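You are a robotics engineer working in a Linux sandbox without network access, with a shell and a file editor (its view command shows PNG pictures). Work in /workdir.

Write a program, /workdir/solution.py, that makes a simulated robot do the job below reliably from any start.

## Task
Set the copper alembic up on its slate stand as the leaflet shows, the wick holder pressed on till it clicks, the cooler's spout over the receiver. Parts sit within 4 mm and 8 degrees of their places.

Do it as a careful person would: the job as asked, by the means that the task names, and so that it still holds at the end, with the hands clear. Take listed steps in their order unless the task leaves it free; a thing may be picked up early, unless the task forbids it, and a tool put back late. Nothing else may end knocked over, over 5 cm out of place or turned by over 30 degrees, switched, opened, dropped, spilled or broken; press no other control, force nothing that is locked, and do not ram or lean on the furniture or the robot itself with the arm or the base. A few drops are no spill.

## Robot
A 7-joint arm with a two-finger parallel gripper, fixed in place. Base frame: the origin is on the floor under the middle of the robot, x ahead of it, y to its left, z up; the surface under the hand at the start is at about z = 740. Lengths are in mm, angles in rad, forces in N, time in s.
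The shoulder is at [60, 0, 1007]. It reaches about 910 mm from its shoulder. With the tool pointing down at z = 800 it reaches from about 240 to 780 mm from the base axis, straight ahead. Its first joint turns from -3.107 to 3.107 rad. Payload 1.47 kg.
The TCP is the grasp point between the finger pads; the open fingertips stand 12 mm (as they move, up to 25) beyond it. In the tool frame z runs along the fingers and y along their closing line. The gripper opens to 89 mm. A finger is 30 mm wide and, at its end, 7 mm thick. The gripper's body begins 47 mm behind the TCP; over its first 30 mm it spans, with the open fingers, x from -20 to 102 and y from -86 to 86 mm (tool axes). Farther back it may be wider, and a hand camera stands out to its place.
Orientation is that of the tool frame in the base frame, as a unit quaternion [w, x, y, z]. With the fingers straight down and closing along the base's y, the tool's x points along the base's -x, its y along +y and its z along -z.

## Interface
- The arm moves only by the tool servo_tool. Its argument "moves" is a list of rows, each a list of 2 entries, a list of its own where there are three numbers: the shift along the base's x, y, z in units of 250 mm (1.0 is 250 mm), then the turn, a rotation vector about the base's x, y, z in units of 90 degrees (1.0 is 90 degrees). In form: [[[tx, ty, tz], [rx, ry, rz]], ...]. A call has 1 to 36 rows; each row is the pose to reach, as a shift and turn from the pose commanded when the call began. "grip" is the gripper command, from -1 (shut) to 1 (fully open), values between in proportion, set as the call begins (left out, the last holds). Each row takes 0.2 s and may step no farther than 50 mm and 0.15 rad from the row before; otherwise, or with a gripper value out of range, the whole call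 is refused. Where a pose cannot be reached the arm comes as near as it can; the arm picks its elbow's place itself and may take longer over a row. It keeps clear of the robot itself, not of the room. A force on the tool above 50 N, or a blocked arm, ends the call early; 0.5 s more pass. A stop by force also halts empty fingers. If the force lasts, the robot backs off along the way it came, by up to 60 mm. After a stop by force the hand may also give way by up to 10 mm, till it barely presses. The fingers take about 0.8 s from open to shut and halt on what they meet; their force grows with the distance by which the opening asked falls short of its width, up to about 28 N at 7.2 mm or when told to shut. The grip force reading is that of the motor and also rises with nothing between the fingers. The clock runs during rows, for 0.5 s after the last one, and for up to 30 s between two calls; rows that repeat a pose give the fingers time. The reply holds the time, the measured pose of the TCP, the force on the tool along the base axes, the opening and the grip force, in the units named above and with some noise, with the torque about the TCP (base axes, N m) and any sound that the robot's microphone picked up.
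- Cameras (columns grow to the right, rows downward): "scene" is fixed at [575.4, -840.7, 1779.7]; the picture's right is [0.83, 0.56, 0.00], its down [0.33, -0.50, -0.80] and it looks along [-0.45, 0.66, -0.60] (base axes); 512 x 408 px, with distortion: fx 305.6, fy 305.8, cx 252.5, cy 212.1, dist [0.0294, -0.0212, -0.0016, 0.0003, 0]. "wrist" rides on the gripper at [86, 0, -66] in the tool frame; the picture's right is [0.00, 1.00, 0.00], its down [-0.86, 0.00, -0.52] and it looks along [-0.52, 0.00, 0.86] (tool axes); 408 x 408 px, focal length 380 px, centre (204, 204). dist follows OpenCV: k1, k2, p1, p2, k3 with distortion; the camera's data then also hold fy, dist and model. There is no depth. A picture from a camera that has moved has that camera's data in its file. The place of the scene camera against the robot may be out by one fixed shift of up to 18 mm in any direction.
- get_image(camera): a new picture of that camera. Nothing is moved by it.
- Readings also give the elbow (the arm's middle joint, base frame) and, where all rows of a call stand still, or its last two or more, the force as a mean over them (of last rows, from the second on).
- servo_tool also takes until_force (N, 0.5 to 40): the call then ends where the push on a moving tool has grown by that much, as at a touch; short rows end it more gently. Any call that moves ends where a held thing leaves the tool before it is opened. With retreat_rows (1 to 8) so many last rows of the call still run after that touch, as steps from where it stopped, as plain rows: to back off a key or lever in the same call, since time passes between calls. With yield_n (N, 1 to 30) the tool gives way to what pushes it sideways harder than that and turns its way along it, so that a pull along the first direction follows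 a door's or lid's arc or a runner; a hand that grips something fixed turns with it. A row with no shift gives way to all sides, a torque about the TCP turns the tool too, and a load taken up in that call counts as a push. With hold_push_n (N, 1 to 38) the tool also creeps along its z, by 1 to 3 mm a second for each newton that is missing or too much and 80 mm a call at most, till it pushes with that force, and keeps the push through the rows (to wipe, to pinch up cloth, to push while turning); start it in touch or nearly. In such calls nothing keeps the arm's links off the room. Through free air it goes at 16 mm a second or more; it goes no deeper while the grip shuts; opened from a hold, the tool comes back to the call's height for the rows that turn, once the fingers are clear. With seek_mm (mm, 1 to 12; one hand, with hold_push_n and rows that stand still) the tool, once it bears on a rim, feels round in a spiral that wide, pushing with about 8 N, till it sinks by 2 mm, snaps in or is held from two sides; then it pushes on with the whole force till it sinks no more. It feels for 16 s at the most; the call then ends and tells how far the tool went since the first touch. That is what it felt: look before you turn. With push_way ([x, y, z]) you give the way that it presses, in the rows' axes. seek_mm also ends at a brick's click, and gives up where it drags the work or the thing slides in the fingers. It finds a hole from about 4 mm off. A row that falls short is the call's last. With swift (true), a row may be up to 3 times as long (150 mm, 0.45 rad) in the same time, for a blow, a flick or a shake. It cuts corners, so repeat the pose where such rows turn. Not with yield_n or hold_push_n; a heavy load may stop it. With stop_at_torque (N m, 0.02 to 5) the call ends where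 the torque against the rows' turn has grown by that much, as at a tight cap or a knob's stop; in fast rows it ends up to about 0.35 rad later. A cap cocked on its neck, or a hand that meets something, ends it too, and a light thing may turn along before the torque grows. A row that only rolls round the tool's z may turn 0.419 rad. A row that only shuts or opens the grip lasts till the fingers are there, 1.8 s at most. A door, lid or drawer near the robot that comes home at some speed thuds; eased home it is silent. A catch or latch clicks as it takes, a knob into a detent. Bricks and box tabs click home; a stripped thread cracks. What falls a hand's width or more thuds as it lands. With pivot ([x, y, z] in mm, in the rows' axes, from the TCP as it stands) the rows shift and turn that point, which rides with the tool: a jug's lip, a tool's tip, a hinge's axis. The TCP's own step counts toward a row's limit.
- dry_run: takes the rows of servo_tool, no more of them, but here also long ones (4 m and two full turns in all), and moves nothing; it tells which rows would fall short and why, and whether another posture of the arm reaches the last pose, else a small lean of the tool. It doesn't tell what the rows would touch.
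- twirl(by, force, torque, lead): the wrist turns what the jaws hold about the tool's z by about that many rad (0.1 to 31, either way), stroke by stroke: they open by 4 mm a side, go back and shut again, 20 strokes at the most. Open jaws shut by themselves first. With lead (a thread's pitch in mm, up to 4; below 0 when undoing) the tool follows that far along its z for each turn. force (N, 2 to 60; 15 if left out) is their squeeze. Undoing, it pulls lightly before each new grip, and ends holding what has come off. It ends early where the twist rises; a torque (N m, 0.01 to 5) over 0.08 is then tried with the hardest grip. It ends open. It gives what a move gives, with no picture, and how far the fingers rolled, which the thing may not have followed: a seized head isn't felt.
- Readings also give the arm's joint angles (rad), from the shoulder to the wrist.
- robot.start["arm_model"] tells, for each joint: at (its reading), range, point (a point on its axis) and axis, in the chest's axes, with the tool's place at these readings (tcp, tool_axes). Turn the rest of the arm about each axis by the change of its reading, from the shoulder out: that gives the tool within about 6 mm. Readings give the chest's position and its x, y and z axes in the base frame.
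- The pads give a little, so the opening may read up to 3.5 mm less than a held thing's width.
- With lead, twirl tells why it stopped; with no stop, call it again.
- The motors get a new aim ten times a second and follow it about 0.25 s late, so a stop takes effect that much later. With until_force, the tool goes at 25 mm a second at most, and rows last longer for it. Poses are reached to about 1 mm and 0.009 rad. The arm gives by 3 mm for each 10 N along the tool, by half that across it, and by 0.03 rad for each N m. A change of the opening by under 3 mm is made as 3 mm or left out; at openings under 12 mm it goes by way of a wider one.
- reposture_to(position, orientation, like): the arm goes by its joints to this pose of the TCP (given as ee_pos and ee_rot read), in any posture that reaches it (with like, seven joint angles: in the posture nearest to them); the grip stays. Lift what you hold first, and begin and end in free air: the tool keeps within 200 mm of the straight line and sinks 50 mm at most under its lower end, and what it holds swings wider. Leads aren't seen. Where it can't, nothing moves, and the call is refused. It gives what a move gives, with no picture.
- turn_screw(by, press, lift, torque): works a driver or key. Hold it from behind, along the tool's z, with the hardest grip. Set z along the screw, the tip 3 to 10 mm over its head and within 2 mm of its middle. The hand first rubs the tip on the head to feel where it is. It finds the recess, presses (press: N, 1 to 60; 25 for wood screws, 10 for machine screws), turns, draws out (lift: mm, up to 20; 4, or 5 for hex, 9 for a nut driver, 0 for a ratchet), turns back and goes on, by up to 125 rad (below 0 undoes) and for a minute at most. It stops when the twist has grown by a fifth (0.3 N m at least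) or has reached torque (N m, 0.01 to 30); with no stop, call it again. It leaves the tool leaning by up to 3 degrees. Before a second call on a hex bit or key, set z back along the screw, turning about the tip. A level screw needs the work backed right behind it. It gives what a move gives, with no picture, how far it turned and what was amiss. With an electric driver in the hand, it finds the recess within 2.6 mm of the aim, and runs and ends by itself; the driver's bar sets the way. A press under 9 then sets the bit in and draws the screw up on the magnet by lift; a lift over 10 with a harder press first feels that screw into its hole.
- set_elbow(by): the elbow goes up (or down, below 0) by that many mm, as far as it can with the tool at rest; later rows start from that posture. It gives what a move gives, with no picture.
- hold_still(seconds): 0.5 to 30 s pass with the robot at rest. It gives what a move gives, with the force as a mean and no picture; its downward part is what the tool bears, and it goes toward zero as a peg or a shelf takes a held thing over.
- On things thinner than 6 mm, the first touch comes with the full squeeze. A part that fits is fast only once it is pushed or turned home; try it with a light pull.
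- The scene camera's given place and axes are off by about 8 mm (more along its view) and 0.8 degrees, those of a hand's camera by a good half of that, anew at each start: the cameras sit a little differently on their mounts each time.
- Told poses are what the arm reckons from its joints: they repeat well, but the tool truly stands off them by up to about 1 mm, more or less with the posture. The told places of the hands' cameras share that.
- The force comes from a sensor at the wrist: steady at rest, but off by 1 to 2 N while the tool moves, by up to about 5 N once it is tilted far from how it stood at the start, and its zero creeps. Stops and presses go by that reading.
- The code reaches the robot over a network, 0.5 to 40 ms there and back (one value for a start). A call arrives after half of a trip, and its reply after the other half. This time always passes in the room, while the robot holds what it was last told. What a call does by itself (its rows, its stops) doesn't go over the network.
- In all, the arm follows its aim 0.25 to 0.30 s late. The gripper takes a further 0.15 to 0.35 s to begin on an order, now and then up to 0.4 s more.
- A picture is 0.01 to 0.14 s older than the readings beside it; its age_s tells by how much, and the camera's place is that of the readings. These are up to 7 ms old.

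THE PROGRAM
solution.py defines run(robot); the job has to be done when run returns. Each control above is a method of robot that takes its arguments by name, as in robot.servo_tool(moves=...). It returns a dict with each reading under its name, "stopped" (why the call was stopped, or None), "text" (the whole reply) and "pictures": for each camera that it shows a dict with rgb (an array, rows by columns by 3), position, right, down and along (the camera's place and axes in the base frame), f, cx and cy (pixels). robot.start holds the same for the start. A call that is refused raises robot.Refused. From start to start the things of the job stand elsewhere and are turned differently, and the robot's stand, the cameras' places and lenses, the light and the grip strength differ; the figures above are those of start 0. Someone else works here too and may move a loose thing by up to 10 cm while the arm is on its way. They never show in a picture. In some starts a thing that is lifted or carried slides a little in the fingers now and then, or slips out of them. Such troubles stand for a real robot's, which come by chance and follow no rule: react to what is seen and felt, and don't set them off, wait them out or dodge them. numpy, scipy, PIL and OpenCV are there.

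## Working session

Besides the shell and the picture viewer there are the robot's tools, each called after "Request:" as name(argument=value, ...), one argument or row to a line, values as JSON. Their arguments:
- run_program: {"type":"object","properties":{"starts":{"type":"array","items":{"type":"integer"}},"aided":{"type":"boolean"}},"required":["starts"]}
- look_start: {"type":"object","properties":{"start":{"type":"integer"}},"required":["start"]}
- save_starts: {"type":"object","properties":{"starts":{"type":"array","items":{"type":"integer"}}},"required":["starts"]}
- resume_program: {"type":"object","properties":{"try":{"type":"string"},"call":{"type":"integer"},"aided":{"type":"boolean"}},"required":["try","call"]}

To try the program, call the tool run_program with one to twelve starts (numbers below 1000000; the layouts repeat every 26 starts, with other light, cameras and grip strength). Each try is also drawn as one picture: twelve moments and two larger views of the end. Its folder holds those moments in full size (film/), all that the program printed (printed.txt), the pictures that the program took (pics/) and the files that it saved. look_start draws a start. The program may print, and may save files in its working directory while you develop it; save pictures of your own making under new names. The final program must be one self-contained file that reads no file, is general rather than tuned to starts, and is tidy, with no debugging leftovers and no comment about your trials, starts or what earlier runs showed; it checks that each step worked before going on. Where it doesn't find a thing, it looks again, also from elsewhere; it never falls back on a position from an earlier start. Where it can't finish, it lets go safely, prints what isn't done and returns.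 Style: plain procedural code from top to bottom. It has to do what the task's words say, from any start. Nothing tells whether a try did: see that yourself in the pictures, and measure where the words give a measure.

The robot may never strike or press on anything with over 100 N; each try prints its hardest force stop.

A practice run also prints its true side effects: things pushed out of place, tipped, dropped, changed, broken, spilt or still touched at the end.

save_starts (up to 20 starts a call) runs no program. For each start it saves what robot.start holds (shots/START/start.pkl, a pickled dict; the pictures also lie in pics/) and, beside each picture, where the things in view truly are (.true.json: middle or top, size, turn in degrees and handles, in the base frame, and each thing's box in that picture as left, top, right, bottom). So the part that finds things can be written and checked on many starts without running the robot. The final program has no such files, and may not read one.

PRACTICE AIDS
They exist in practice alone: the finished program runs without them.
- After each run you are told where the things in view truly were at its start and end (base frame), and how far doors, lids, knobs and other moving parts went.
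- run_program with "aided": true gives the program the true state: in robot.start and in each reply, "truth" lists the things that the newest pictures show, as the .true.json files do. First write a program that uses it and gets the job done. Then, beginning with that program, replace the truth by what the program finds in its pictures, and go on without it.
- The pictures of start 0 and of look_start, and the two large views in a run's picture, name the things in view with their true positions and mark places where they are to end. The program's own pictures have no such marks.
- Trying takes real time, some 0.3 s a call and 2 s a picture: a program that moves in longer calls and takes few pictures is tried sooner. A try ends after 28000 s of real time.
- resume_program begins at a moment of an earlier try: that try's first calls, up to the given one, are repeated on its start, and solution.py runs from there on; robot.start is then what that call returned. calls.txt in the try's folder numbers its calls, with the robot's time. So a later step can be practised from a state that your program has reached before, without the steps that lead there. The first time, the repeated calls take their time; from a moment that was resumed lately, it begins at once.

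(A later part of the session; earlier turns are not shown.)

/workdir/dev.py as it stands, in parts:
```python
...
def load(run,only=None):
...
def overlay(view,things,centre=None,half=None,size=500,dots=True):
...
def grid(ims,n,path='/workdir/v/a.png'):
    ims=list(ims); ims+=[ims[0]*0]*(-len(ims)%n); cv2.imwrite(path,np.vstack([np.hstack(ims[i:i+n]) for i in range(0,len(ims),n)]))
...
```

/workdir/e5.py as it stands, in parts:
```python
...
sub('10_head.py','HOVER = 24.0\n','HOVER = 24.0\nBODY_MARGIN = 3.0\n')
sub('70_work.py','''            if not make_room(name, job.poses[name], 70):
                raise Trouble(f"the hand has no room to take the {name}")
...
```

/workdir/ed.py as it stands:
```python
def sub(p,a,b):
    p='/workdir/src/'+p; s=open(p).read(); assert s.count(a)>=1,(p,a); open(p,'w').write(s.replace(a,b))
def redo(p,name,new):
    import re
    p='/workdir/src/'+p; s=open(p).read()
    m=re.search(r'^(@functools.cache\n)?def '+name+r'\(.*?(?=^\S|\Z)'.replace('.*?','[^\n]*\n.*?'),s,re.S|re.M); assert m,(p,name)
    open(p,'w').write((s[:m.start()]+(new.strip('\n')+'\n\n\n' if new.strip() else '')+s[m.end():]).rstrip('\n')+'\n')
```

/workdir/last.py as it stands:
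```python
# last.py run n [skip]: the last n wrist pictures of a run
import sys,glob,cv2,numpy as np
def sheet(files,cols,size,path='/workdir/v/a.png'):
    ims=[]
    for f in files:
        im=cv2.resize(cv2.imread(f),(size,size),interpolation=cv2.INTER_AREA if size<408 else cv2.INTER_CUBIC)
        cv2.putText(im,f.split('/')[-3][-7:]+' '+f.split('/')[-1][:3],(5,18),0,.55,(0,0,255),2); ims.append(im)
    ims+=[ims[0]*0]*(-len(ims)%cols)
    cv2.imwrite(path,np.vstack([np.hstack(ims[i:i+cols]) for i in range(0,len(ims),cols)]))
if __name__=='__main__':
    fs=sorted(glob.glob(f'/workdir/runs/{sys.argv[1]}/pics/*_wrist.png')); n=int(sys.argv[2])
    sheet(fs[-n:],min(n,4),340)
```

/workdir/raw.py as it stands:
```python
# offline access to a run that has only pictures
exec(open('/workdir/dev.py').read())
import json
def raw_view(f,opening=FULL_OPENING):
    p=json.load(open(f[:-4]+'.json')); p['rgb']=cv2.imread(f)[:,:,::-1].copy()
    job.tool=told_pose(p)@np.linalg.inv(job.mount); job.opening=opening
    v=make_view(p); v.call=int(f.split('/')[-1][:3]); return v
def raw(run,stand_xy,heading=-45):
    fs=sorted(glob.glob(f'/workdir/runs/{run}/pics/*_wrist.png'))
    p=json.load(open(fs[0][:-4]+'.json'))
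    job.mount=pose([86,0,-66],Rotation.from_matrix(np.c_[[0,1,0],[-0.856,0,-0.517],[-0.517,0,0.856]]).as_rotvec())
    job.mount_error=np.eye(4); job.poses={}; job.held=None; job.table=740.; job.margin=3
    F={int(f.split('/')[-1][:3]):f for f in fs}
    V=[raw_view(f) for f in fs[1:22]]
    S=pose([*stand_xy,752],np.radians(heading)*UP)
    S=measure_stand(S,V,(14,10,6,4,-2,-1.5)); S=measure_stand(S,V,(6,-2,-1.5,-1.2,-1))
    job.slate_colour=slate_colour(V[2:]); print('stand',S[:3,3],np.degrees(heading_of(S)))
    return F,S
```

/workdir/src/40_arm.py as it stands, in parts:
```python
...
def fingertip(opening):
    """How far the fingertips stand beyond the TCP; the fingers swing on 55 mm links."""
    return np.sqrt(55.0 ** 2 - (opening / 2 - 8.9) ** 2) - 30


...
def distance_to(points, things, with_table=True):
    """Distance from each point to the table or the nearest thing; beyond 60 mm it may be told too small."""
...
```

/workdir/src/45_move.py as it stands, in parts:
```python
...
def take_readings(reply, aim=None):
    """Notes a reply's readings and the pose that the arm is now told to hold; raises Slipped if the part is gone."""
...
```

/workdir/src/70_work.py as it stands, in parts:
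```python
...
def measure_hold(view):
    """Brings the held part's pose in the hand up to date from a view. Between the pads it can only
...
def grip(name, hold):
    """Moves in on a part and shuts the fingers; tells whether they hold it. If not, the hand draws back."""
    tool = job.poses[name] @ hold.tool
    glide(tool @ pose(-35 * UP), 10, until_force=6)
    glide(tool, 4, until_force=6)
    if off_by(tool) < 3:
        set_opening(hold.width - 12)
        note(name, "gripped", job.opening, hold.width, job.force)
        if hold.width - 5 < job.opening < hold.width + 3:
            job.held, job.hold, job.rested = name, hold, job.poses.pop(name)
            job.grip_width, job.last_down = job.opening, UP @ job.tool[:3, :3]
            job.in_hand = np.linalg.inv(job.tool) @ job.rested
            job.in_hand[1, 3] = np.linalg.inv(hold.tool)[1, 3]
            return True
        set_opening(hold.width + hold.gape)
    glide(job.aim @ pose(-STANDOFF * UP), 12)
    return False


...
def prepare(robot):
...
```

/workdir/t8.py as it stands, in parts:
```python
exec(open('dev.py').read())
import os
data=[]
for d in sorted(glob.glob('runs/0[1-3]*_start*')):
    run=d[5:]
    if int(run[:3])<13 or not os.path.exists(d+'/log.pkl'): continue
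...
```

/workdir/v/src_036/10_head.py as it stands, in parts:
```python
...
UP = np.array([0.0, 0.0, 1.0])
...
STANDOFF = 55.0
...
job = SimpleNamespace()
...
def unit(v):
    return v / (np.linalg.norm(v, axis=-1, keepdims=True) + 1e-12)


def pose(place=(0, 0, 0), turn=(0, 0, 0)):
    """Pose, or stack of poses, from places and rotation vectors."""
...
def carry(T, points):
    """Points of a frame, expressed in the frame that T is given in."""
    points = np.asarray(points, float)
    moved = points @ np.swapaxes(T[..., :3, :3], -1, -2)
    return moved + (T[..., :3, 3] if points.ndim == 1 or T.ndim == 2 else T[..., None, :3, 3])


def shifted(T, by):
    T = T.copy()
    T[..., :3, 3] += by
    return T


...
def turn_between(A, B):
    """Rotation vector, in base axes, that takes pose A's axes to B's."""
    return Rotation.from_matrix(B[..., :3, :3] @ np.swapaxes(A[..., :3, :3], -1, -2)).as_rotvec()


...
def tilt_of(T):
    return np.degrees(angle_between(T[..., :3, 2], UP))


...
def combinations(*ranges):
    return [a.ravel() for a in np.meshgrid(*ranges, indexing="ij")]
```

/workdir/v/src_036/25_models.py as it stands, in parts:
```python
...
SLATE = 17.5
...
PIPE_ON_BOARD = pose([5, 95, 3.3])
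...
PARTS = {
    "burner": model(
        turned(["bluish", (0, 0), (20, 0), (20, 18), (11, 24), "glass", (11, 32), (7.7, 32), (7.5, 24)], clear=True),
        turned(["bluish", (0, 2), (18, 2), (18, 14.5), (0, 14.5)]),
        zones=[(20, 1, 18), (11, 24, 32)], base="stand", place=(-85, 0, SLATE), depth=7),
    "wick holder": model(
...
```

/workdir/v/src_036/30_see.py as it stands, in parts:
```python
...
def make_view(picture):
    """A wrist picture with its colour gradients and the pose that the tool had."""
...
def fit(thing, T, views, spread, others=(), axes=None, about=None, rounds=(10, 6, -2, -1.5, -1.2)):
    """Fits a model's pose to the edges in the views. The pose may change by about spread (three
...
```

View /workdir/v/a.png

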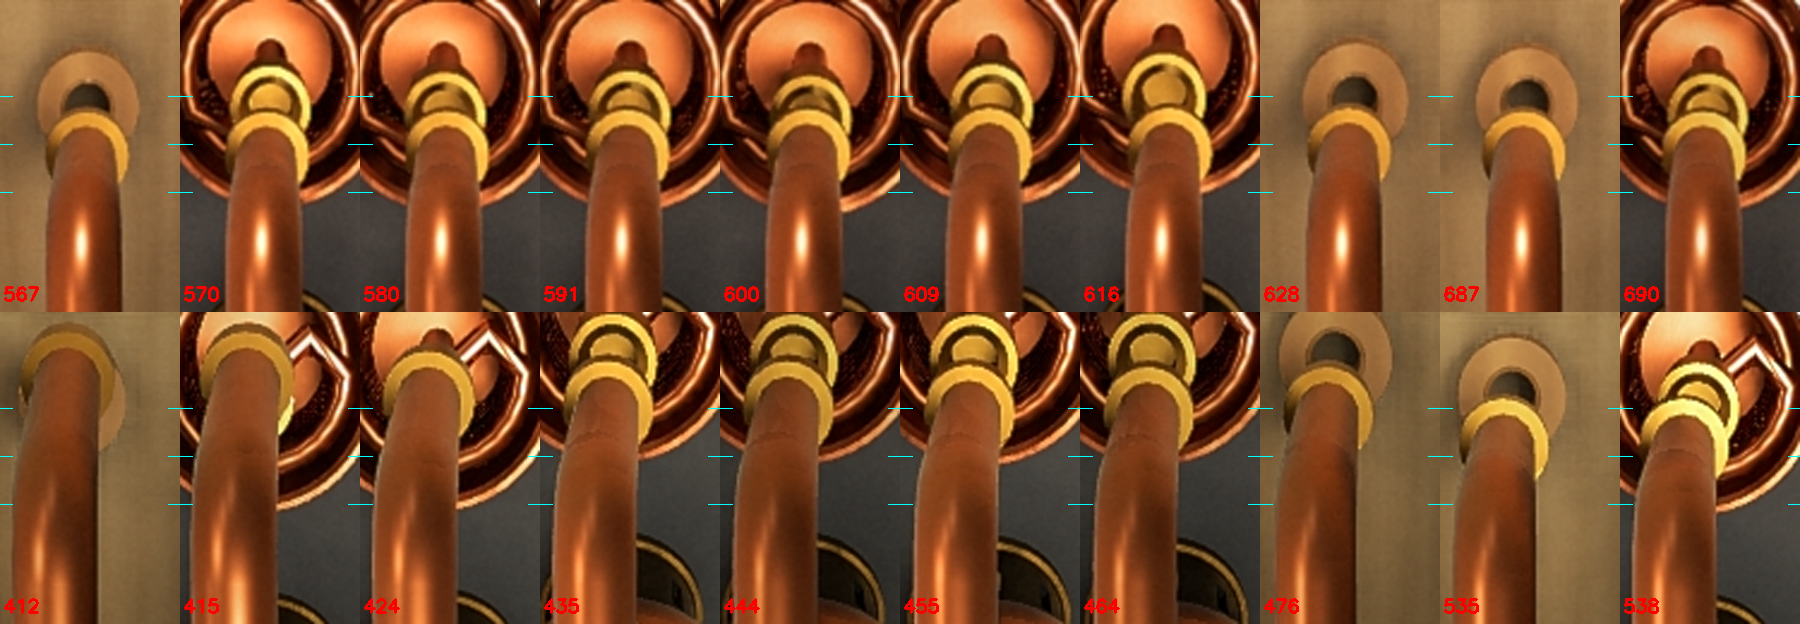

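Request:
save_starts(
  starts=[62,82,84],
)

```text
shots/62: start.pkl, pics/000_scene.true.json, pics/000_wrist.true.json
shots/82: start.pkl, pics/000_scene.true.json, pics/000_wrist.true.json
shots/84: start.pkl, pics/000_scene.true.json, pics/000_wrist.true.json
```

```bash
cd /workdir && python3 - <<'E'
s=open('raw.py').read()
s=s.replace("""    job.mount_error=np.eye(4); job.poses""","""    import os
    sp='/workdir/shots/%s/start.pkl'%run.split('start')[1]
    if os.path.exists(sp): prepare(SimpleNamespace(start=pickle.load(open(sp,'rb'))))
    job.mount_error=np.eye(4); job.poses""")
open('raw.py','w').write(s)
E
cat > t16.py <<'E'
exec(open('/workdir/raw.py').read())
def note(*a):
    if a[1]=='in hand':
        tool,start,T=a[3:]; print('  support %.2f'%a[2],(T[:3,3]-start[:3,3])@tool[:3,:3],np.degrees(turn_between(start,T)@tool[:3,:3]))
for run,seqs in (('037_start84',((562,567,570,580,591,600,609,616),(681,687,690))),('037_start62',((407,412,415,424,435,444,455,464),(530,535,538)))):
    F,S=raw(run,(474,347))
    for seq in seqs:
        v=raw_view(F[seq[0]],26.6); P,sup=fit(PARTS['pipe'],job.poses['posts']@PIPE_ON_BOARD,[v],[1,1,.5,.005,.005,.01],rounds=(4,-2,-1.5))
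        job.in_hand=np.linalg.inv(v.tool@pose(STANDOFF*UP))@P; job.held='pipe'; job.grip_width=10.; job.last_down=UP@v.tool[:3,:3]
        print(run,'in hand',job.in_hand[:3,3],sup)
        for k in seq[1:]:
            v=raw_view(F[k],10.); print(k,(np.linalg.inv(S)@v.tool)[:3,3],np.degrees(turn_between(S@pose(turn=[np.pi,0,0]),v.tool)@S[:3,:3]),end=''); measure_hold(v)
E
OMP_NUM_THREADS=1 python3 t16.py
```

```text
stand [474.72 347.33 752.36] -44.89172772173856
037_start84 in hand [ -6.42  -0.01 109.52] 0.3723800778388977
567 [ 11.65  94.18 157.82] [ 0.32  0.26 -0.2 ]  support 0.36 [0.15 0.56 0.02] [-0.04  0.05  0.12]
570 [-15.05   0.58 327.56] [0.1  0.22 0.88]  support 0.36 [ 0.14 -0.14 -0.04] [-0.1   0.04  0.04]
580 [-15.1    0.14 321.61] [-0.25  0.38  0.33]  support 0.36 [ 0.13 -0.04 -0.04] [-0.06  0.04  0.07]
591 [-15.04  -0.26 321.21] [0.25 0.46 0.9 ]  support 0.36 [ 0.23 -0.    0.01] [-0.05  0.07  0.07]
600 [-13.55   1.3  320.99] [0.1  0.64 0.77]  support 0.37 [ 0.15  0.02 -0.02] [-0.03  0.04  0.04]
609 [-16.1    1.41 321.48] [0.27 0.64 0.74]  support 0.36 [ 0.15  0.22 -0.03] [-0.1   0.05  0.13]
616 [-16.79  -0.45 322.71] [0.38 1.12 0.74]  support 0.36 [ 0.11  0.01 -0.06] [-0.03  0.03  0.02]
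037_start84 in hand [ -6.42  -0.36 108.86] 0.36908721923828125
687 [ 10.33  94.12 158.03] [ 0.08 -0.    0.46]  support 0.35 [-0.04  0.18 -0.02] [ 0.14 -0.02  0.12]
690 [-14.7   -0.5  327.01] [ 0.06 -0.02  0.96]  support 0.35 [ 0.3  -0.08  0.01] [ 0.01  0.09 -0.05]
stand [474.74 347.42 751.38] -44.96820772308899
037_start62 in hand [ -6.82   0.91 108.18] 0.38744300603866577
412 [ 11.12  95.63 156.92] [ 0.09 -0.14 -0.11]  support 0.33 [13.75  0.62  6.56] [-0.43  8.76  0.08]
415 [-14.35  -0.32 326.03] [0.28 0.01 1.08]  support 0.33 [-0.   -0.12 -0.06] [-0.06  0.01  0.09]
424 [-13.6    1.04 324.81] [-0.2   0.53  0.97]  support 0.35 [-3.3   0.2  -1.29] [-0.17 -1.42  0.05]
435 [-12.8    0.38 326.1 ] [-0.03  4.79  1.18]  support 0.36 [-1.82 -0.33  0.58] [ 0.15 -0.76  0.05]
444 [-12.59   1.26 326.42] [-0.04  4.8   1.2 ]  support 0.36 [-0.03 -0.   -0.  ] [ 0.01 -0.    0.04]
455 [-13.79   1.64 326.35] [0.37 4.38 0.83]  support 0.36 [-0.51  0.12 -0.02] [-0.03 -0.15  0.03]
464 [-14.64  -0.91 325.54] [0.49 4.18 0.7 ]  support 0.35 [-0.33 -0.14 -0.02] [ 0.01 -0.1   0.02]
037_start62 in hand [ -6.72   1.18 108.7 ] 0.38427242636680603
535 [  9.67  96.17 156.79] [-0.13 -0.35 -0.08]  support 0.40 [ 0.25 -0.54  0.01] [ 0.07  0.07 -0.01]
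538 [-14.83  -0.04 326.74] [ 0.12 -0.19  1.24]  support 0.41 [ 0.13 -0.09 -0.03] [-0.07  0.03 -0.04]
```

```bash
cd /workdir && python3 - <<'E'
from last import *
fs=sorted(glob.glob('/workdir/runs/037_start82/pics/*_wrist.png'))
print(len(fs)); sheet(fs[20:83],9,190)
E
```

```text
269
```

View /workdir/v/a.png

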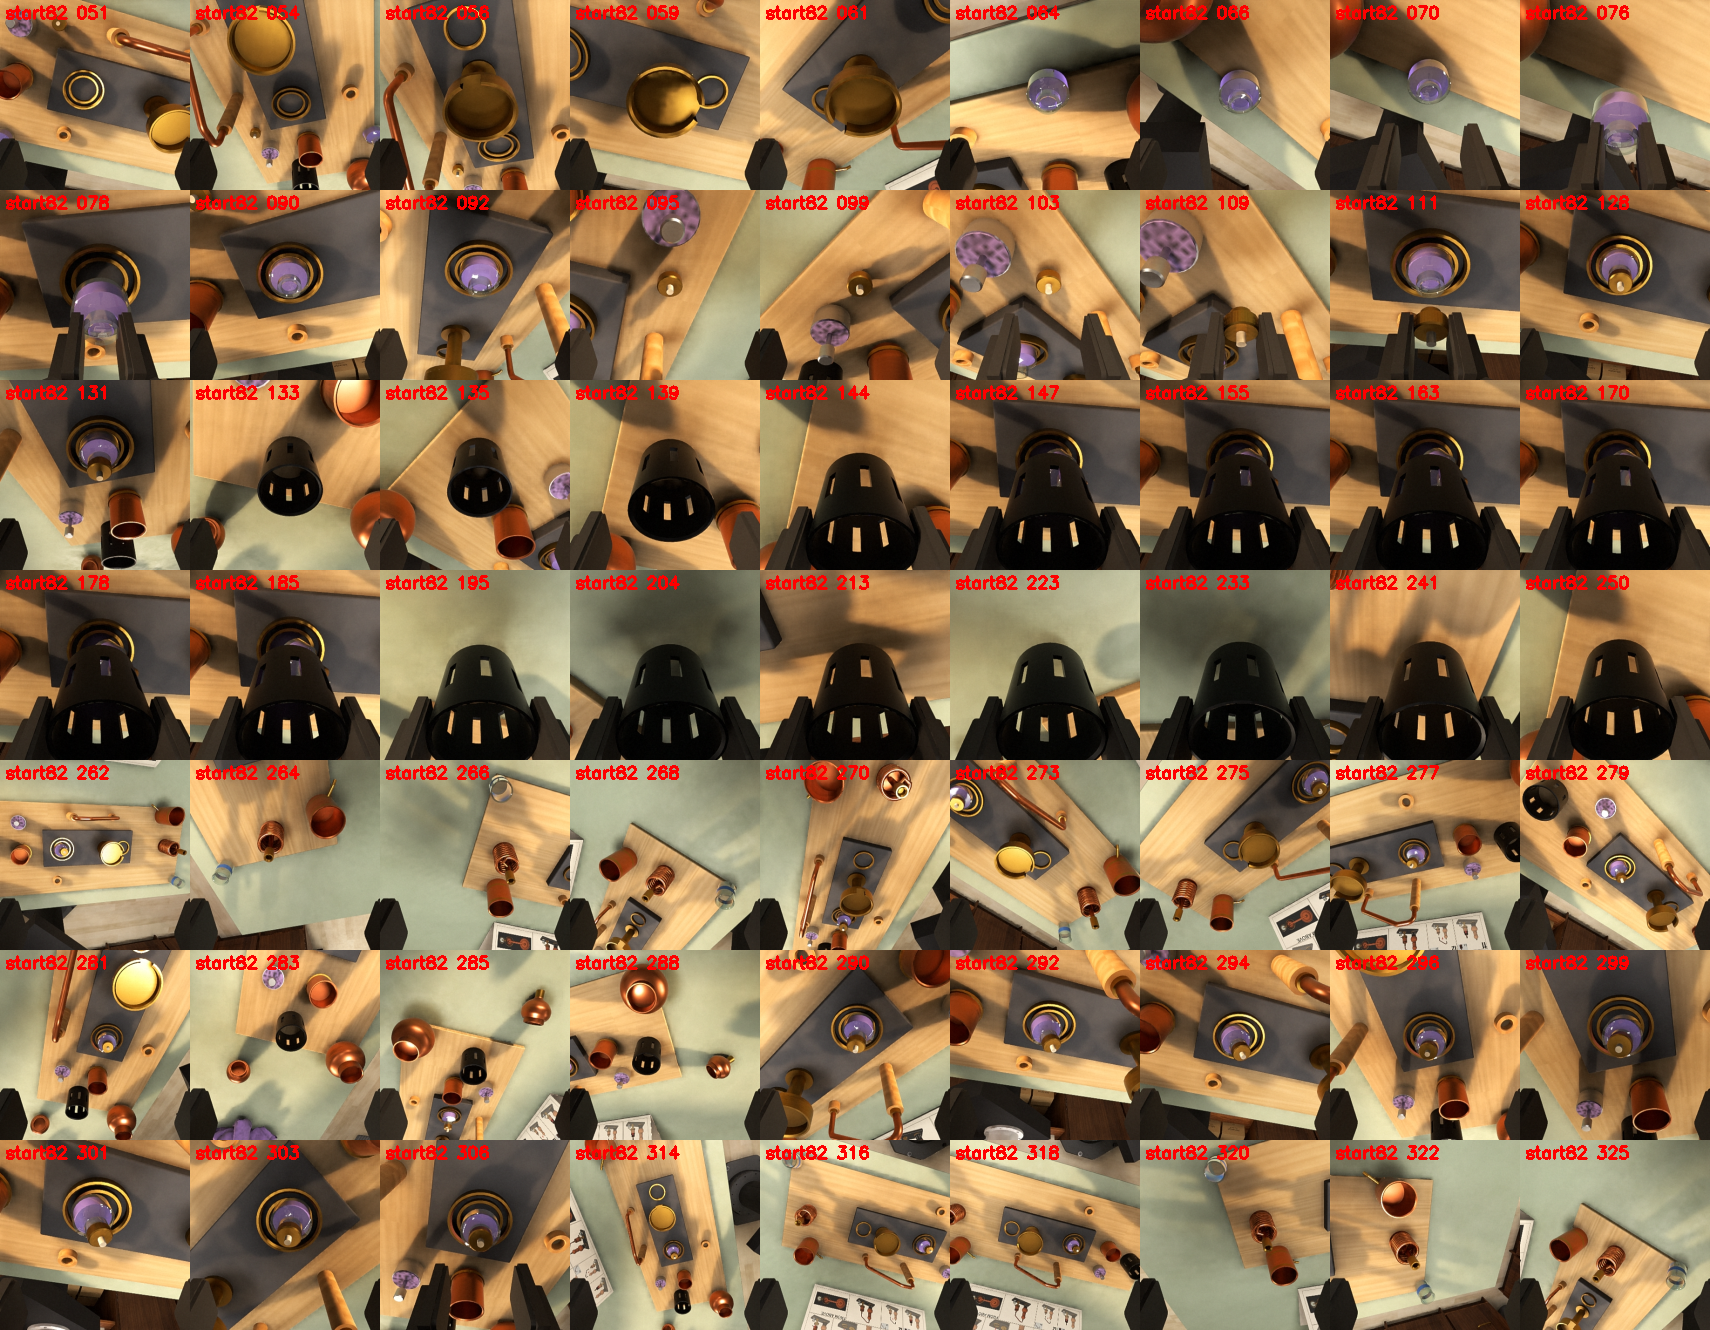

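```bash
cd /workdir && cat > t17.py <<'E'
exec(open('/workdir/raw.py').read())
def note(*a):
    if a[1]=='in hand':
        tool,start,T=a[3:]; print('  support %.2f'%a[2],(T[:3,3]-start[:3,3])@tool[:3,:3],np.degrees(turn_between(start,T)@tool[:3,:3]))
F,S=raw('037_start82',(474,276))
V=[raw_view(F[133]),raw_view(F[135]),raw_view(F[139],74)]
P,sup=fit(PARTS['stove'],pose([285,492,752]),V,[2,2,1,0,0,0]); print(P[:3,3],sup); v=V[-1]
job.in_hand=np.linalg.inv(v.tool@pose(STANDOFF*UP))@P; job.held='stove'; job.grip_width=57.; job.last_down=UP@v.tool[:3,:3]
print(job.in_hand[:3,3],tilt_of(v.tool)); ims=[overlay(v,[(PARTS['stove'],P)],size=408)]
for k in (144,147,155,163,170,178,185,195,204,213,223,233,241,250):
    v=raw_view(F[k],57.); print(k,(np.linalg.inv(S)@v.tool)[:3,3],'%.1f'%tilt_of(v.tool),end=''); measure_hold(v)
    if k in(144,147,155,185,195,250): ims.append(overlay(v,[(PARTS['stove'],v.tool@job.in_hand)],size=408))
ims.append(overlay(raw_view(F[294]),[(PARTS['burner'],S@pose([-85,0,SLATE]))],carry(S,[-85,0,30]),50,408))
grid(ims,4)
E
OMP_NUM_THREADS=1 python3 t17.py; sed -n 120,215p runs/037_start82/calls.txt | awk '{printf "%s %s %s; ",$1,$2,substr($4,1,5)}'
```

```text
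stand [472.1  276.75 751.64] -44.94362579940154
[283.38 492.06 752.15] 0.40609145164489746
[ 0.18  0.84 38.89] 179.63461646083263
144 [-285.67   18.2    84.94] 179.7  support 0.36 [ 0.04 -0.81  0.04] [ 0.06  0.   -0.  ]
147 [-84.67  -0.22 129.52] 179.5  support 0.32 [0.1  0.04 0.01] [-0.    0.01  0.  ]
155 [-85.    -0.77 128.91] 179.5  support 0.33 [-0.06  0.05 -0.02] [ 0.01 -0.01  0.  ]
163 [-85.43  -0.66 129.59] 179.8  support 0.35 [-0.06  0.   -0.02] [ 0.01 -0.01  0.  ]
170 [-82.78   0.22 128.54] 179.8  support 0.35 [-0.02  0.   -0.02] [ 0.01 -0.    0.  ]
178 [-86.46   0.27 129.18] 179.8  support 0.36 [-0.01  0.   -0.  ] [ 0.01 -0.    0.  ]
185 [-85.97  -1.95 128.11] 179.8  support 0.35 [-0.02  0.01  0.  ] [ 0.01 -0.01  0.  ]
195 [-300.3   189.04   71.77] 179.7  support 0.36 [-0.15 -0.02 -0.04] [-0.   -0.02  0.  ]
204 [419.49 -29.04  72.71] 179.5  support 0.36 [-0.05 -0.07  0.02] [ 0.   -0.01  0.  ]
213 [199.41 -90.22  83.55] 179.7  support 0.36 [0.08 0.01 0.03] [-0.  0. -0.]
223 [-299.5   189.37   73.45] 179.8  support 0.31 [ 0.14 -0.17  0.04] [ 0.01  0.01 -0.  ]
233 [419.04 -28.68  74.21] 179.9  support 0.35 [ 1.35  0.34 -0.31] [-0.13  0.6   0.  ]
241 [198.65 -89.47  83.84] 179.6  support 0.32 [ 0.11  0.11 -0.01] [-0.    0.02  0.  ]
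250 [-285.57   17.81   84.12] 179.6  support 0.31 [ 0.13 -0.08  0.01] [ 0.    0.02 -0.  ]
120 201.0 servo; 121 203.2 servo; 122 203.2 get_i; 123 204.5 repos; 124 205.8 repos; 125 205.9 get_i; 126 206.8 servo; 127 207.8 servo; 128 208.6 servo; 129 209.7 servo; 130 210.5 servo; 131 211.2 servo; 132 211.3 get_i; 133 212.2 servo; 134 213.2 servo; 135 214.7 servo; 136 215.8 servo; 137 216.6 servo; 138 218.1 servo; 139 218.1 get_i; 140 219.0 servo; 141 220.0 servo; 142 220.8 servo; 143 221.9 servo; 144 222.7 servo; 145 223.4 servo; 146 223.4 get_i; 147 224.4 servo; 148 225.4 servo; 149 226.1 servo; 150 227.3 servo; 151 228.8 servo; 152 230.3 servo; 153 230.3 get_i; 154 231.2 servo; 155 232.2 servo; 156 233.0 servo; 157 234.1 servo; 158 234.9 servo; 159 235.6 servo; 160 235.7 get_i; 161 236.6 servo; 162 237.7 servo; 163 238.5 servo; 164 239.6 servo; 165 240.3 servo; 166 241.1 servo; 167 242.9 repos; 168 244.3 repos; 169 244.3 get_i; 170 246.1 servo; 171 246.9 servo; 172 248.1 servo; 173 249.1 servo; 174 250.6 repos; 175 252.0 repos; 176 253.5 repos; 177 255.2 repos; 178 255.3 get_i; 179 257.1 servo; 180 258.6 servo; 181 259.9 servo; 182 261.0 servo; 183 262.8 repos; 184 264.4 repos; 185 265.7 repos; 186 265.7 get_i; 187 267.5 servo; 188 268.3 servo; 189 269.5 servo; 190 270.6 servo; 191 272.2 repos; 192 273.9 repos; 193 276.2 repos; 194 277.2 repos; 195 277.3 get_i; 196 279.2 servo; 197 280.7 servo; 198 282.0 servo; 199 283.1 servo; 200 284.7 repos; 201 286.1 repos; 202 287.5 repos; 203 289.2 repos; 204 289.2 get_i; 205 291.1 servo; 206 291.9 servo; 207 293.1 servo; 208 294.9 servo; 209 296.6 repos; 210 298.3 repos; 211 299.6 repos; 212 299.6 get_i; 213 301.4 servo; 214 302.1 servo; 215 303.2 servo; 
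```

View /workdir/v/a.png

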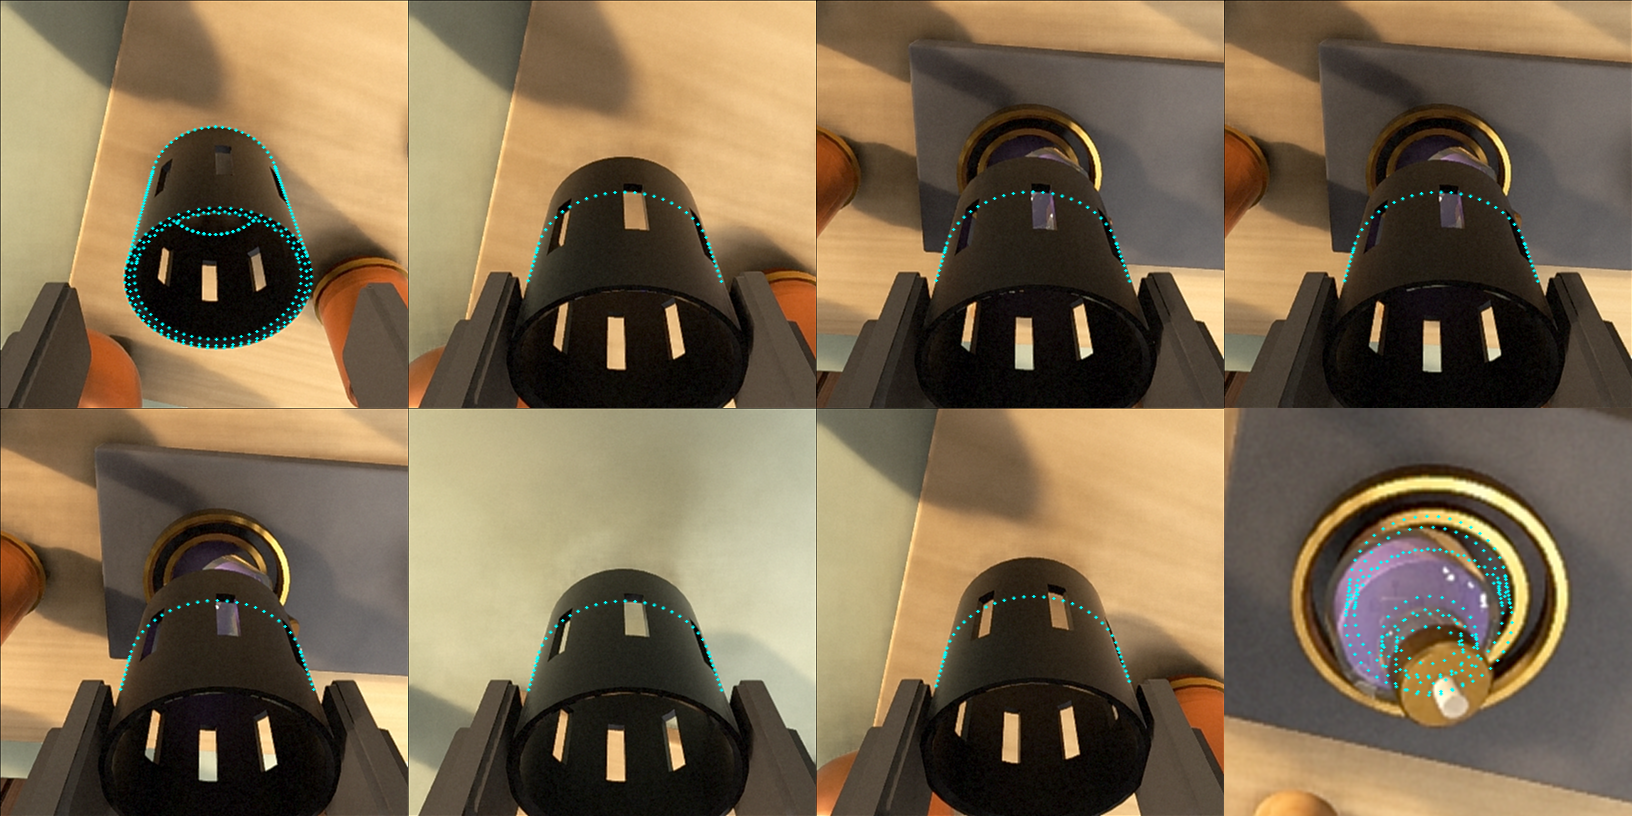

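```bash
cd /workdir && grep -h " in hand " runs/0[23]*/notes.txt | python3 -c "
import sys,re
n=0
for l in sys.stdin:
    x=[float(a) for a in re.findall(r'-?\d+\.?\d*',l.split(' in hand ')[1])]; n+=1
    if len(x)==7 and (max(map(abs,x[1:4]))>2 or max(map(abs,x[4:]))>2 or x[0]<0.2): print(l.strip())
print(n)"
cat > t18.py <<'E'
exec(open('/workdir/raw.py').read())
F,S=raw('037_start82',(474,276))
V=[raw_view(F[133]),raw_view(F[135]),raw_view(F[139],74)]
P,sup=fit(PARTS['stove'],pose([285,492,752]),V,[2,2,1,0,0,0]); v=V[-1]
H=np.linalg.inv(v.tool@pose(STANDOFF*UP))@P
for k in (144,147,195):
    v=raw_view(F[k],57.)
    for dz in (0,6,12,18,24,30):
        T,s=fit(PARTS['stove'],shifted(v.tool@H,-dz*UP),[v],[1,.6,3,.01,.03,.005],axes=v.tool[:3,:3],rounds=(16,8,5,-2,-1.5,-1.2))
        print(k,dz,'%.2f'%s,(np.linalg.inv(v.tool)@T)[:3,3]-H[:3,3],'%.1f'%tilt_of(T),end=' | ')
    print()
E
OMP_NUM_THREADS=1 python3 t18.py
```

```text
290 60s column in hand 0.42 [0.18 0.04 7.4] [-0.15 4.96 -0.06]
487 93s pipe in hand 0.38 [-0.37 -0.11 -4.69] [-0.06 -0.68 0.12]
490 93s pipe in hand 0.36 [9.2 0.57 -1.16] [-0.44 5.9 0.00]
173 46s stove in hand 0.40 [0.88 0.26 -2.02] [-0.01 -0.98 0.00]
317 68s coil in hand 0.40 [7.3 -0.60 0.52] [0.43 3.89 0.08]
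326 68s coil in hand 0.36 [-6.5 0.32 -2.21] [-0.09 -4.45 -0.01]
298 64s cooler in hand 0.46 [-0.27 0.03 2.69] [0.12 0.03 -0.48]
380 80s pipe in hand 0.40 [0.56 0.62 2.82] [-0.25 0.26 -0.03]
148 45s boiler in hand 0.39 [7.6 -0.46 4.84] [0.09 6.2 0.09]
321 77s coil in hand 0.44 [-2.74 -0.24 -2.69] [0.00 0.53 0.13]
374 85s pipe in hand 0.39 [0.83 -0.29 -3.44] [0.15 0.57 0.00]
506
stand [472.1  276.75 751.64] -44.94362579940154
144 0 0.28 [-0.25 -0.88  5.44] 0.9 | 144 6 0.27 [-0.17 -0.89  5.84] 0.4 | 144 12 0.45 [ 0.56 -0.53 23.21] 0.9 | 144 18 0.45 [ 0.33 -0.6  24.09] 0.6 | 144 24 0.46 [ 0.23 -0.62 24.49] 0.4 | 144 30 0.45 [-0.06 -0.75 25.27] 0.2 | 
147 0 0.25 [ 0.3  -0.64  1.9 ] 0.2 | 147 6 0.27 [ 0.29 -0.68  5.  ] 0.3 | 147 12 0.24 [ 0.48 -0.82 11.58] 0.6 | 147 18 0.42 [ 0.36 -0.82 24.01] 0.5 | 147 24 0.43 [ 0.04 -0.81 24.94] 0.3 | 147 30 0.42 [-0.05 -0.82 25.29] 0.2 | 
195 0 0.27 [-0.3  -0.56  4.17] 1.2 | 195 6 0.28 [-0.76 -0.7   5.52] 0.7 | 195 12 0.46 [-1.41 -0.42 23.36] 3.0 | 195 18 0.38 [-1.05 -0.5  23.05] 1.7 | 195 24 0.47 [-1.78 -0.5  24.63] 2.5 | 195 30 0.46 [-2.   -0.6  25.19] 2.3 | 
```

```bash
cd /workdir && python3 - <<'E'
from last import *
fs=sorted(glob.glob('/workdir/runs/037_start82/pics/*_wrist.png'))
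sheet(fs[83:164],9,170)
E
```

```text
(no output)
```

View /workdir/v/a.png

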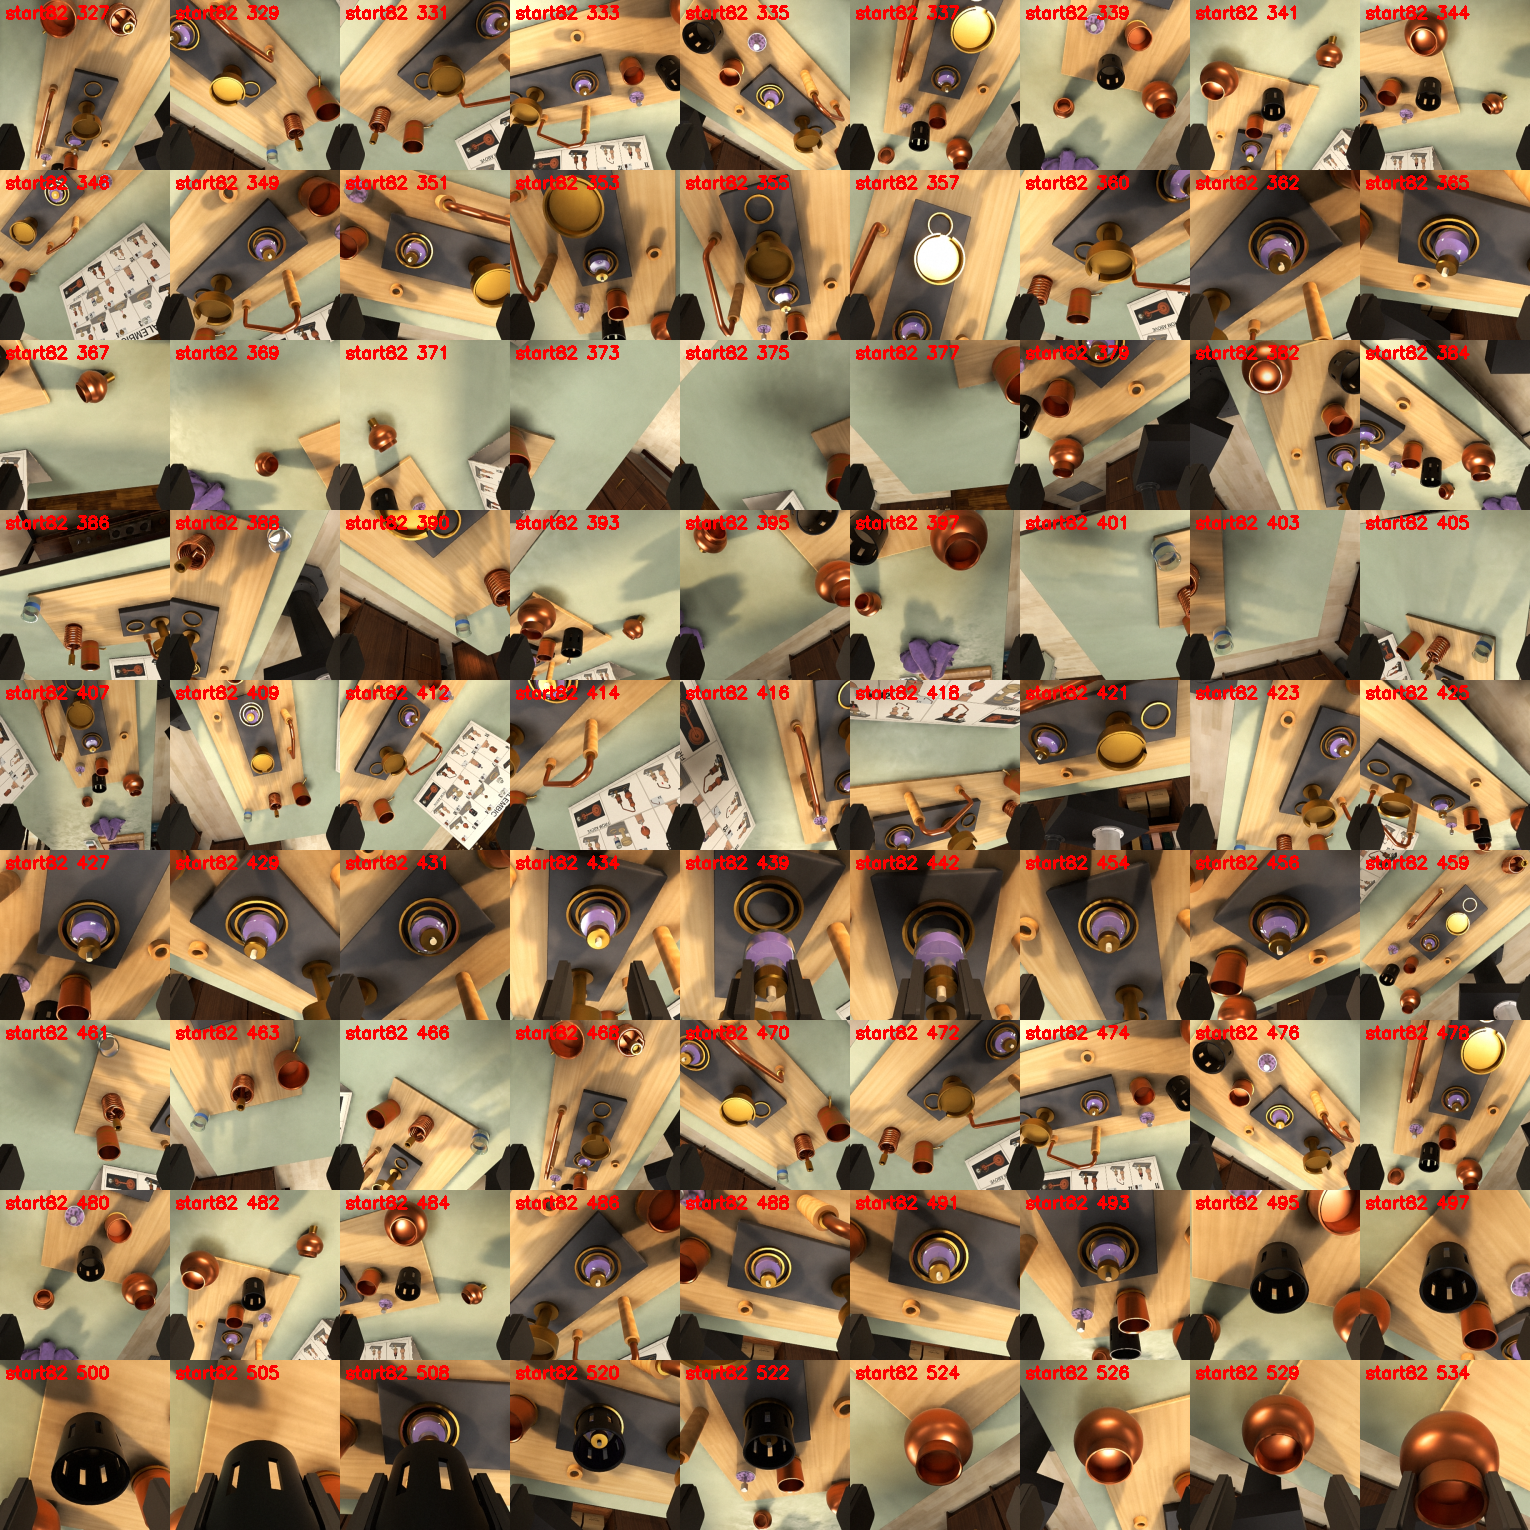

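```bash
cd /workdir && grep -h -o "heard:[^|]*" runs/*/notes.txt | sort | uniq -c; python3 - <<'E'
exec(open('ed.py').read())
redo('70_work.py','measure_hold','''
def could_be_held(T, tool):
    """Whether the part in the hand can have got to the pose: still between the pads, and not upward."""
    tip = fingertip(job.grip_width)
    pads = np.stack(combinations(np.linspace(-15, 15, 7), [job.grip_width / 2], np.linspace(tip - 27, tip, 7)), 1)
    pinched = (tip - 8) * UP
    slide = carry(np.linalg.inv(tool) @ T @ np.linalg.inv(job.first_hold), pinched) - pinched
    rise = min(slide @ tool[2, :3], slide @ job.first_up)
    return rise < 2 and distance_to(carry(tool, pads), [(PARTS[job.held], T)], False).min() < 2.5


def measure_hold(view):
    """Brings the held part's pose in the hand up to date from a view. Between the pads it can only
    have slid, most likely downward, and swung about the closing line."""
    thing, start = PARTS[job.held], view.tool @ job.in_hand
    closing = view.tool[:3, 1]
    level = unit(np.cross(closing, -UP))
    down = np.cross(level, closing)
    options = dict(axes=np.c_[level, closing, down],
                   about=carry(np.linalg.inv(job.in_hand), (fingertip(job.grip_width) - 8) * UP))
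    twist = 0.03 if job.held == "cooler" else 0.005
    aside = 0.3 + np.linalg.norm(job.last_up - view.tool[2, :3]) / 2
    T, support = fit(thing, start, [view], [0.4, 0.6, 0.4, 0.005, 0.005, twist], rounds=(4, -2, -1.5, -1.2), **options)
    for drop, slide, swing, pixels in ((0, 3, 0.02, 16), (0, 4, 0.08, 24), (0, 7, 0.25, 40), (9, 4, 0.06, 24),
                                       (17, 4, 0.06, 24), (25, 4, 0.06, 24), (33, 4, 0.06, 24)):
        slid, better = fit(thing, shifted(start, drop * down), [view], [aside * slide, 0.6, slide, 0.01, swing, twist],
                           rounds=(pixels, pixels // 2, 5, -2, -1.5, -1.2), **options)
        if better > support + 0.03 and could_be_held(slid, view.tool):
            T, support = slid, better
    note(job.held, "in hand", support, view.tool, start, T)
    job.in_hand, job.last_up = np.linalg.inv(view.tool) @ T, view.tool[2, :3]
''')
sub('70_work.py','''            job.grip_width, job.last_down = job.opening, UP @ job.tool[:3, :3]
            job.in_hand = np.linalg.inv(job.tool) @ job.rested
            job.in_hand[1, 3] = np.linalg.inv(hold.tool)[1, 3]
''','''            job.grip_width, job.in_hand = job.opening, np.linalg.inv(job.tool) @ job.rested
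            job.in_hand[1, 3] = np.linalg.inv(hold.tool)[1, 3]
            job.first_hold, job.first_up, job.last_up = job.in_hand, job.tool[2, :3], job.tool[2, :3]
''')
E
python3 -c "
import numpy as np
c=np.array([0,1.,0]); l=np.cross(c,[0,0,-1.]); print('down',np.cross(l,c))"
cat > v/mkhold.py <<'E'
# collects in-hand views from the logged runs
exec(open('/workdir/dev.py').read())
out=[]
for run in sorted(glob.glob('runs/036_*')+glob.glob('runs/020_*')):
    run=run[5:]
    C=[int(l.split()[0]) for l in open(f'runs/{run}/notes.txt') if ' in hand ' in l]
    load(run,lambda i:False); L=job.log
    for c in C:
        s=L[c][2]['state']; j=c
        while L[j-1][2].get('state',{}).get('held') or 'state' not in L[j-1][2]: j-=1
        first=L[j][2]['state']['in_hand']; r=L[j-1][2]; w,x,y,z=r['ee_rot']
        after=next(r['state'] for n,k,r in L[c+1:] if 'state' in r)
        out.append(dict(run=run,call=c,reply={k:v for k,v in L[c][2].items() if k!='state'},mount=job.mount,s=s,first=first,first_up=Rotation.from_quat([x,y,z,w]).as_matrix()[2],after=after['in_hand']))
pickle.dump(out,open('v/holds.pkl','wb')); print(len(out))
E
OMP_NUM_THREADS=1 python3 v/mkhold.py
cat > t19.py <<'E'
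exec(open('/workdir/dev.py').read())
import collections
def note(*a): job.sup=a[2]
H=pickle.load(open('v/holds.pkl','rb')); job.clicked=False; part=int(sys.argv[1]); res=collections.defaultdict(list); t0=time.process_time(); n=0
for h in H[part::2]:
    s=h['s']; job.held=None; take_readings(h['reply']); job.mount=h['mount']; job.mount_error=s['mount_error']; v=make_view(h['reply']['pictures']['wrist'])
    job.held=name=s['held']; job.grip_width=s['grip_width']; job.first_up=h['first_up']; job.table=740.
    def go(prior,first):
        job.in_hand=prior; job.first_hold=first; job.last_up=s['last_down']; measure_hold(v); return job.in_hand
    err=lambda X,Y:np.abs(carry(X,PARTS[name].dots[::20])-carry(Y,PARTS[name].dots[::20])).max()
    X=go(s['in_hand'],h['first']); n+=1
    if err(X,h['after'])>1.5: print(h['run'],h['call'],name,'now',X[:3,3]-s['in_hand'][:3,3],'%.2f'%job.sup,'before',h['after'][:3,3]-s['in_hand'][:3,3])
    if len(sys.argv)>2 and n%2==0:
        up=v.tool[2,:3]*[1,0,1]; up=unit(up)
        for d in (6,13,21,28):
            P=shifted(X,d*up); res[name,d].append(err(go(P,P),X)<2.5)
print('time per measure %.2f'%((time.process_time()-t0)/(n+sum(map(len,res.values())))))
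for name in PARTS: print(name,[f'{sum(res[name,d])}/{len(res[name,d])}' for d in (6,13,21,28)])
E
(OMP_NUM_THREADS=1 python3 t19.py 0 x > v/o0.txt 2>&1 & OMP_NUM_THREADS=1 python3 t19.py 1 x > v/o1.txt 2>&1; wait); cat v/o0.txt v/o1.txt
```

```text
     47 heard: snap
      1 heard: snap 
      4 heard: thud
      3 heard: thud 
down [ 0.  0. -1.]
445
Traceback (most recent call last):
  File "/workdir/t19.py", line 6, in <module>
    s=h['s']; job.held=None; take_readings(h['reply']); job.mount=h['mount']; job.mount_error=s['mount_error']; v=make_view(h['reply']['pictures']['wrist'])
                             ~~~~~~~~~~~~~^^^^^^^^^^^^
  File "all", line 1086, in take_readings
KeyError: 'ee_rot'
Traceback (most recent call last):
  File "/workdir/t19.py", line 6, in <module>
    s=h['s']; job.held=None; take_readings(h['reply']); job.mount=h['mount']; job.mount_error=s['mount_error']; v=make_view(h['reply']['pictures']['wrist'])
                             ~~~~~~~~~~~~~^^^^^^^^^^^^
  File "all", line 1086, in take_readings
KeyError: 'ee_rot'
```

```bash
cd /workdir && sed -i "s/reply={k:v for k,v in L\[c\]\[2\].items() if k!='state'}/reply={**{k:v for k,v in next(r for n,k,r in L[c::-1] if 'ee_rot' in r).items() if k!='state'},'pictures':L[c][2]['pictures']}/" v/mkhold.py && OMP_NUM_THREADS=1 python3 v/mkhold.py && (OMP_NUM_THREADS=1 python3 t19.py 0 x > v/o0.txt 2>&1 & OMP_NUM_THREADS=1 python3 t19.py 1 x > v/o1.txt 2>&1; wait); cat v/o0.txt v/o1.txt
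```

```text
445
020_start36 487 pipe now [-0.21 -0.09 -0.03] 0.35 before [-0.37 -0.11 -4.69]
020_start39 173 stove now [ 0.05  0.14 -0.03] 0.37 before [ 0.88  0.26 -2.02]
time per measure 0.12
burner ['9/9', '7/9', '7/9', '8/9']
wick holder ['13/13', '13/13', '13/13', '13/13']
stove ['8/8', '7/8', '8/8', '7/8']
boiler ['11/11', '11/11', '11/11', '11/11']
column ['8/8', '3/8', '4/8', '2/8']
herb insert ['12/12', '12/12', '12/12', '12/12']
dome ['8/8', '8/8', '8/8', '8/8']
receiver ['7/11', '8/11', '7/11', '5/11']
cooler ['8/8', '7/8', '8/8', '7/8']
coil ['12/12', '12/12', '11/12', '11/12']
pipe ['2/11', '1/11', '1/11', '0/11']
020_start36 490 pipe now [-0.09  0.24 -0.02] 0.31 before [ 9.17  0.57 -1.16]
036_start46 374 pipe now [ 0.22 -0.18 -0.  ] 0.36 before [ 0.83 -0.29 -3.44]
time per measure 0.12
burner ['8/8', '7/8', '7/8', '6/8']
wick holder ['12/12', '12/12', '12/12', '12/12']
stove ['9/9', '6/9', '8/9', '8/9']
boiler ['10/10', '10/10', '10/10', '10/10']
column ['9/9', '5/9', '6/9', '5/9']
herb insert ['10/10', '9/10', '10/10', '9/10']
dome ['11/11', '11/11', '11/11', '11/11']
receiver ['4/9', '6/9', '6/9', '3/9']
cooler ['10/10', '10/10', '8/10', '8/10']
coil ['10/10', '7/10', '7/10', '10/10']
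pipe ['2/13', '0/13', '0/13', '0/13']
```

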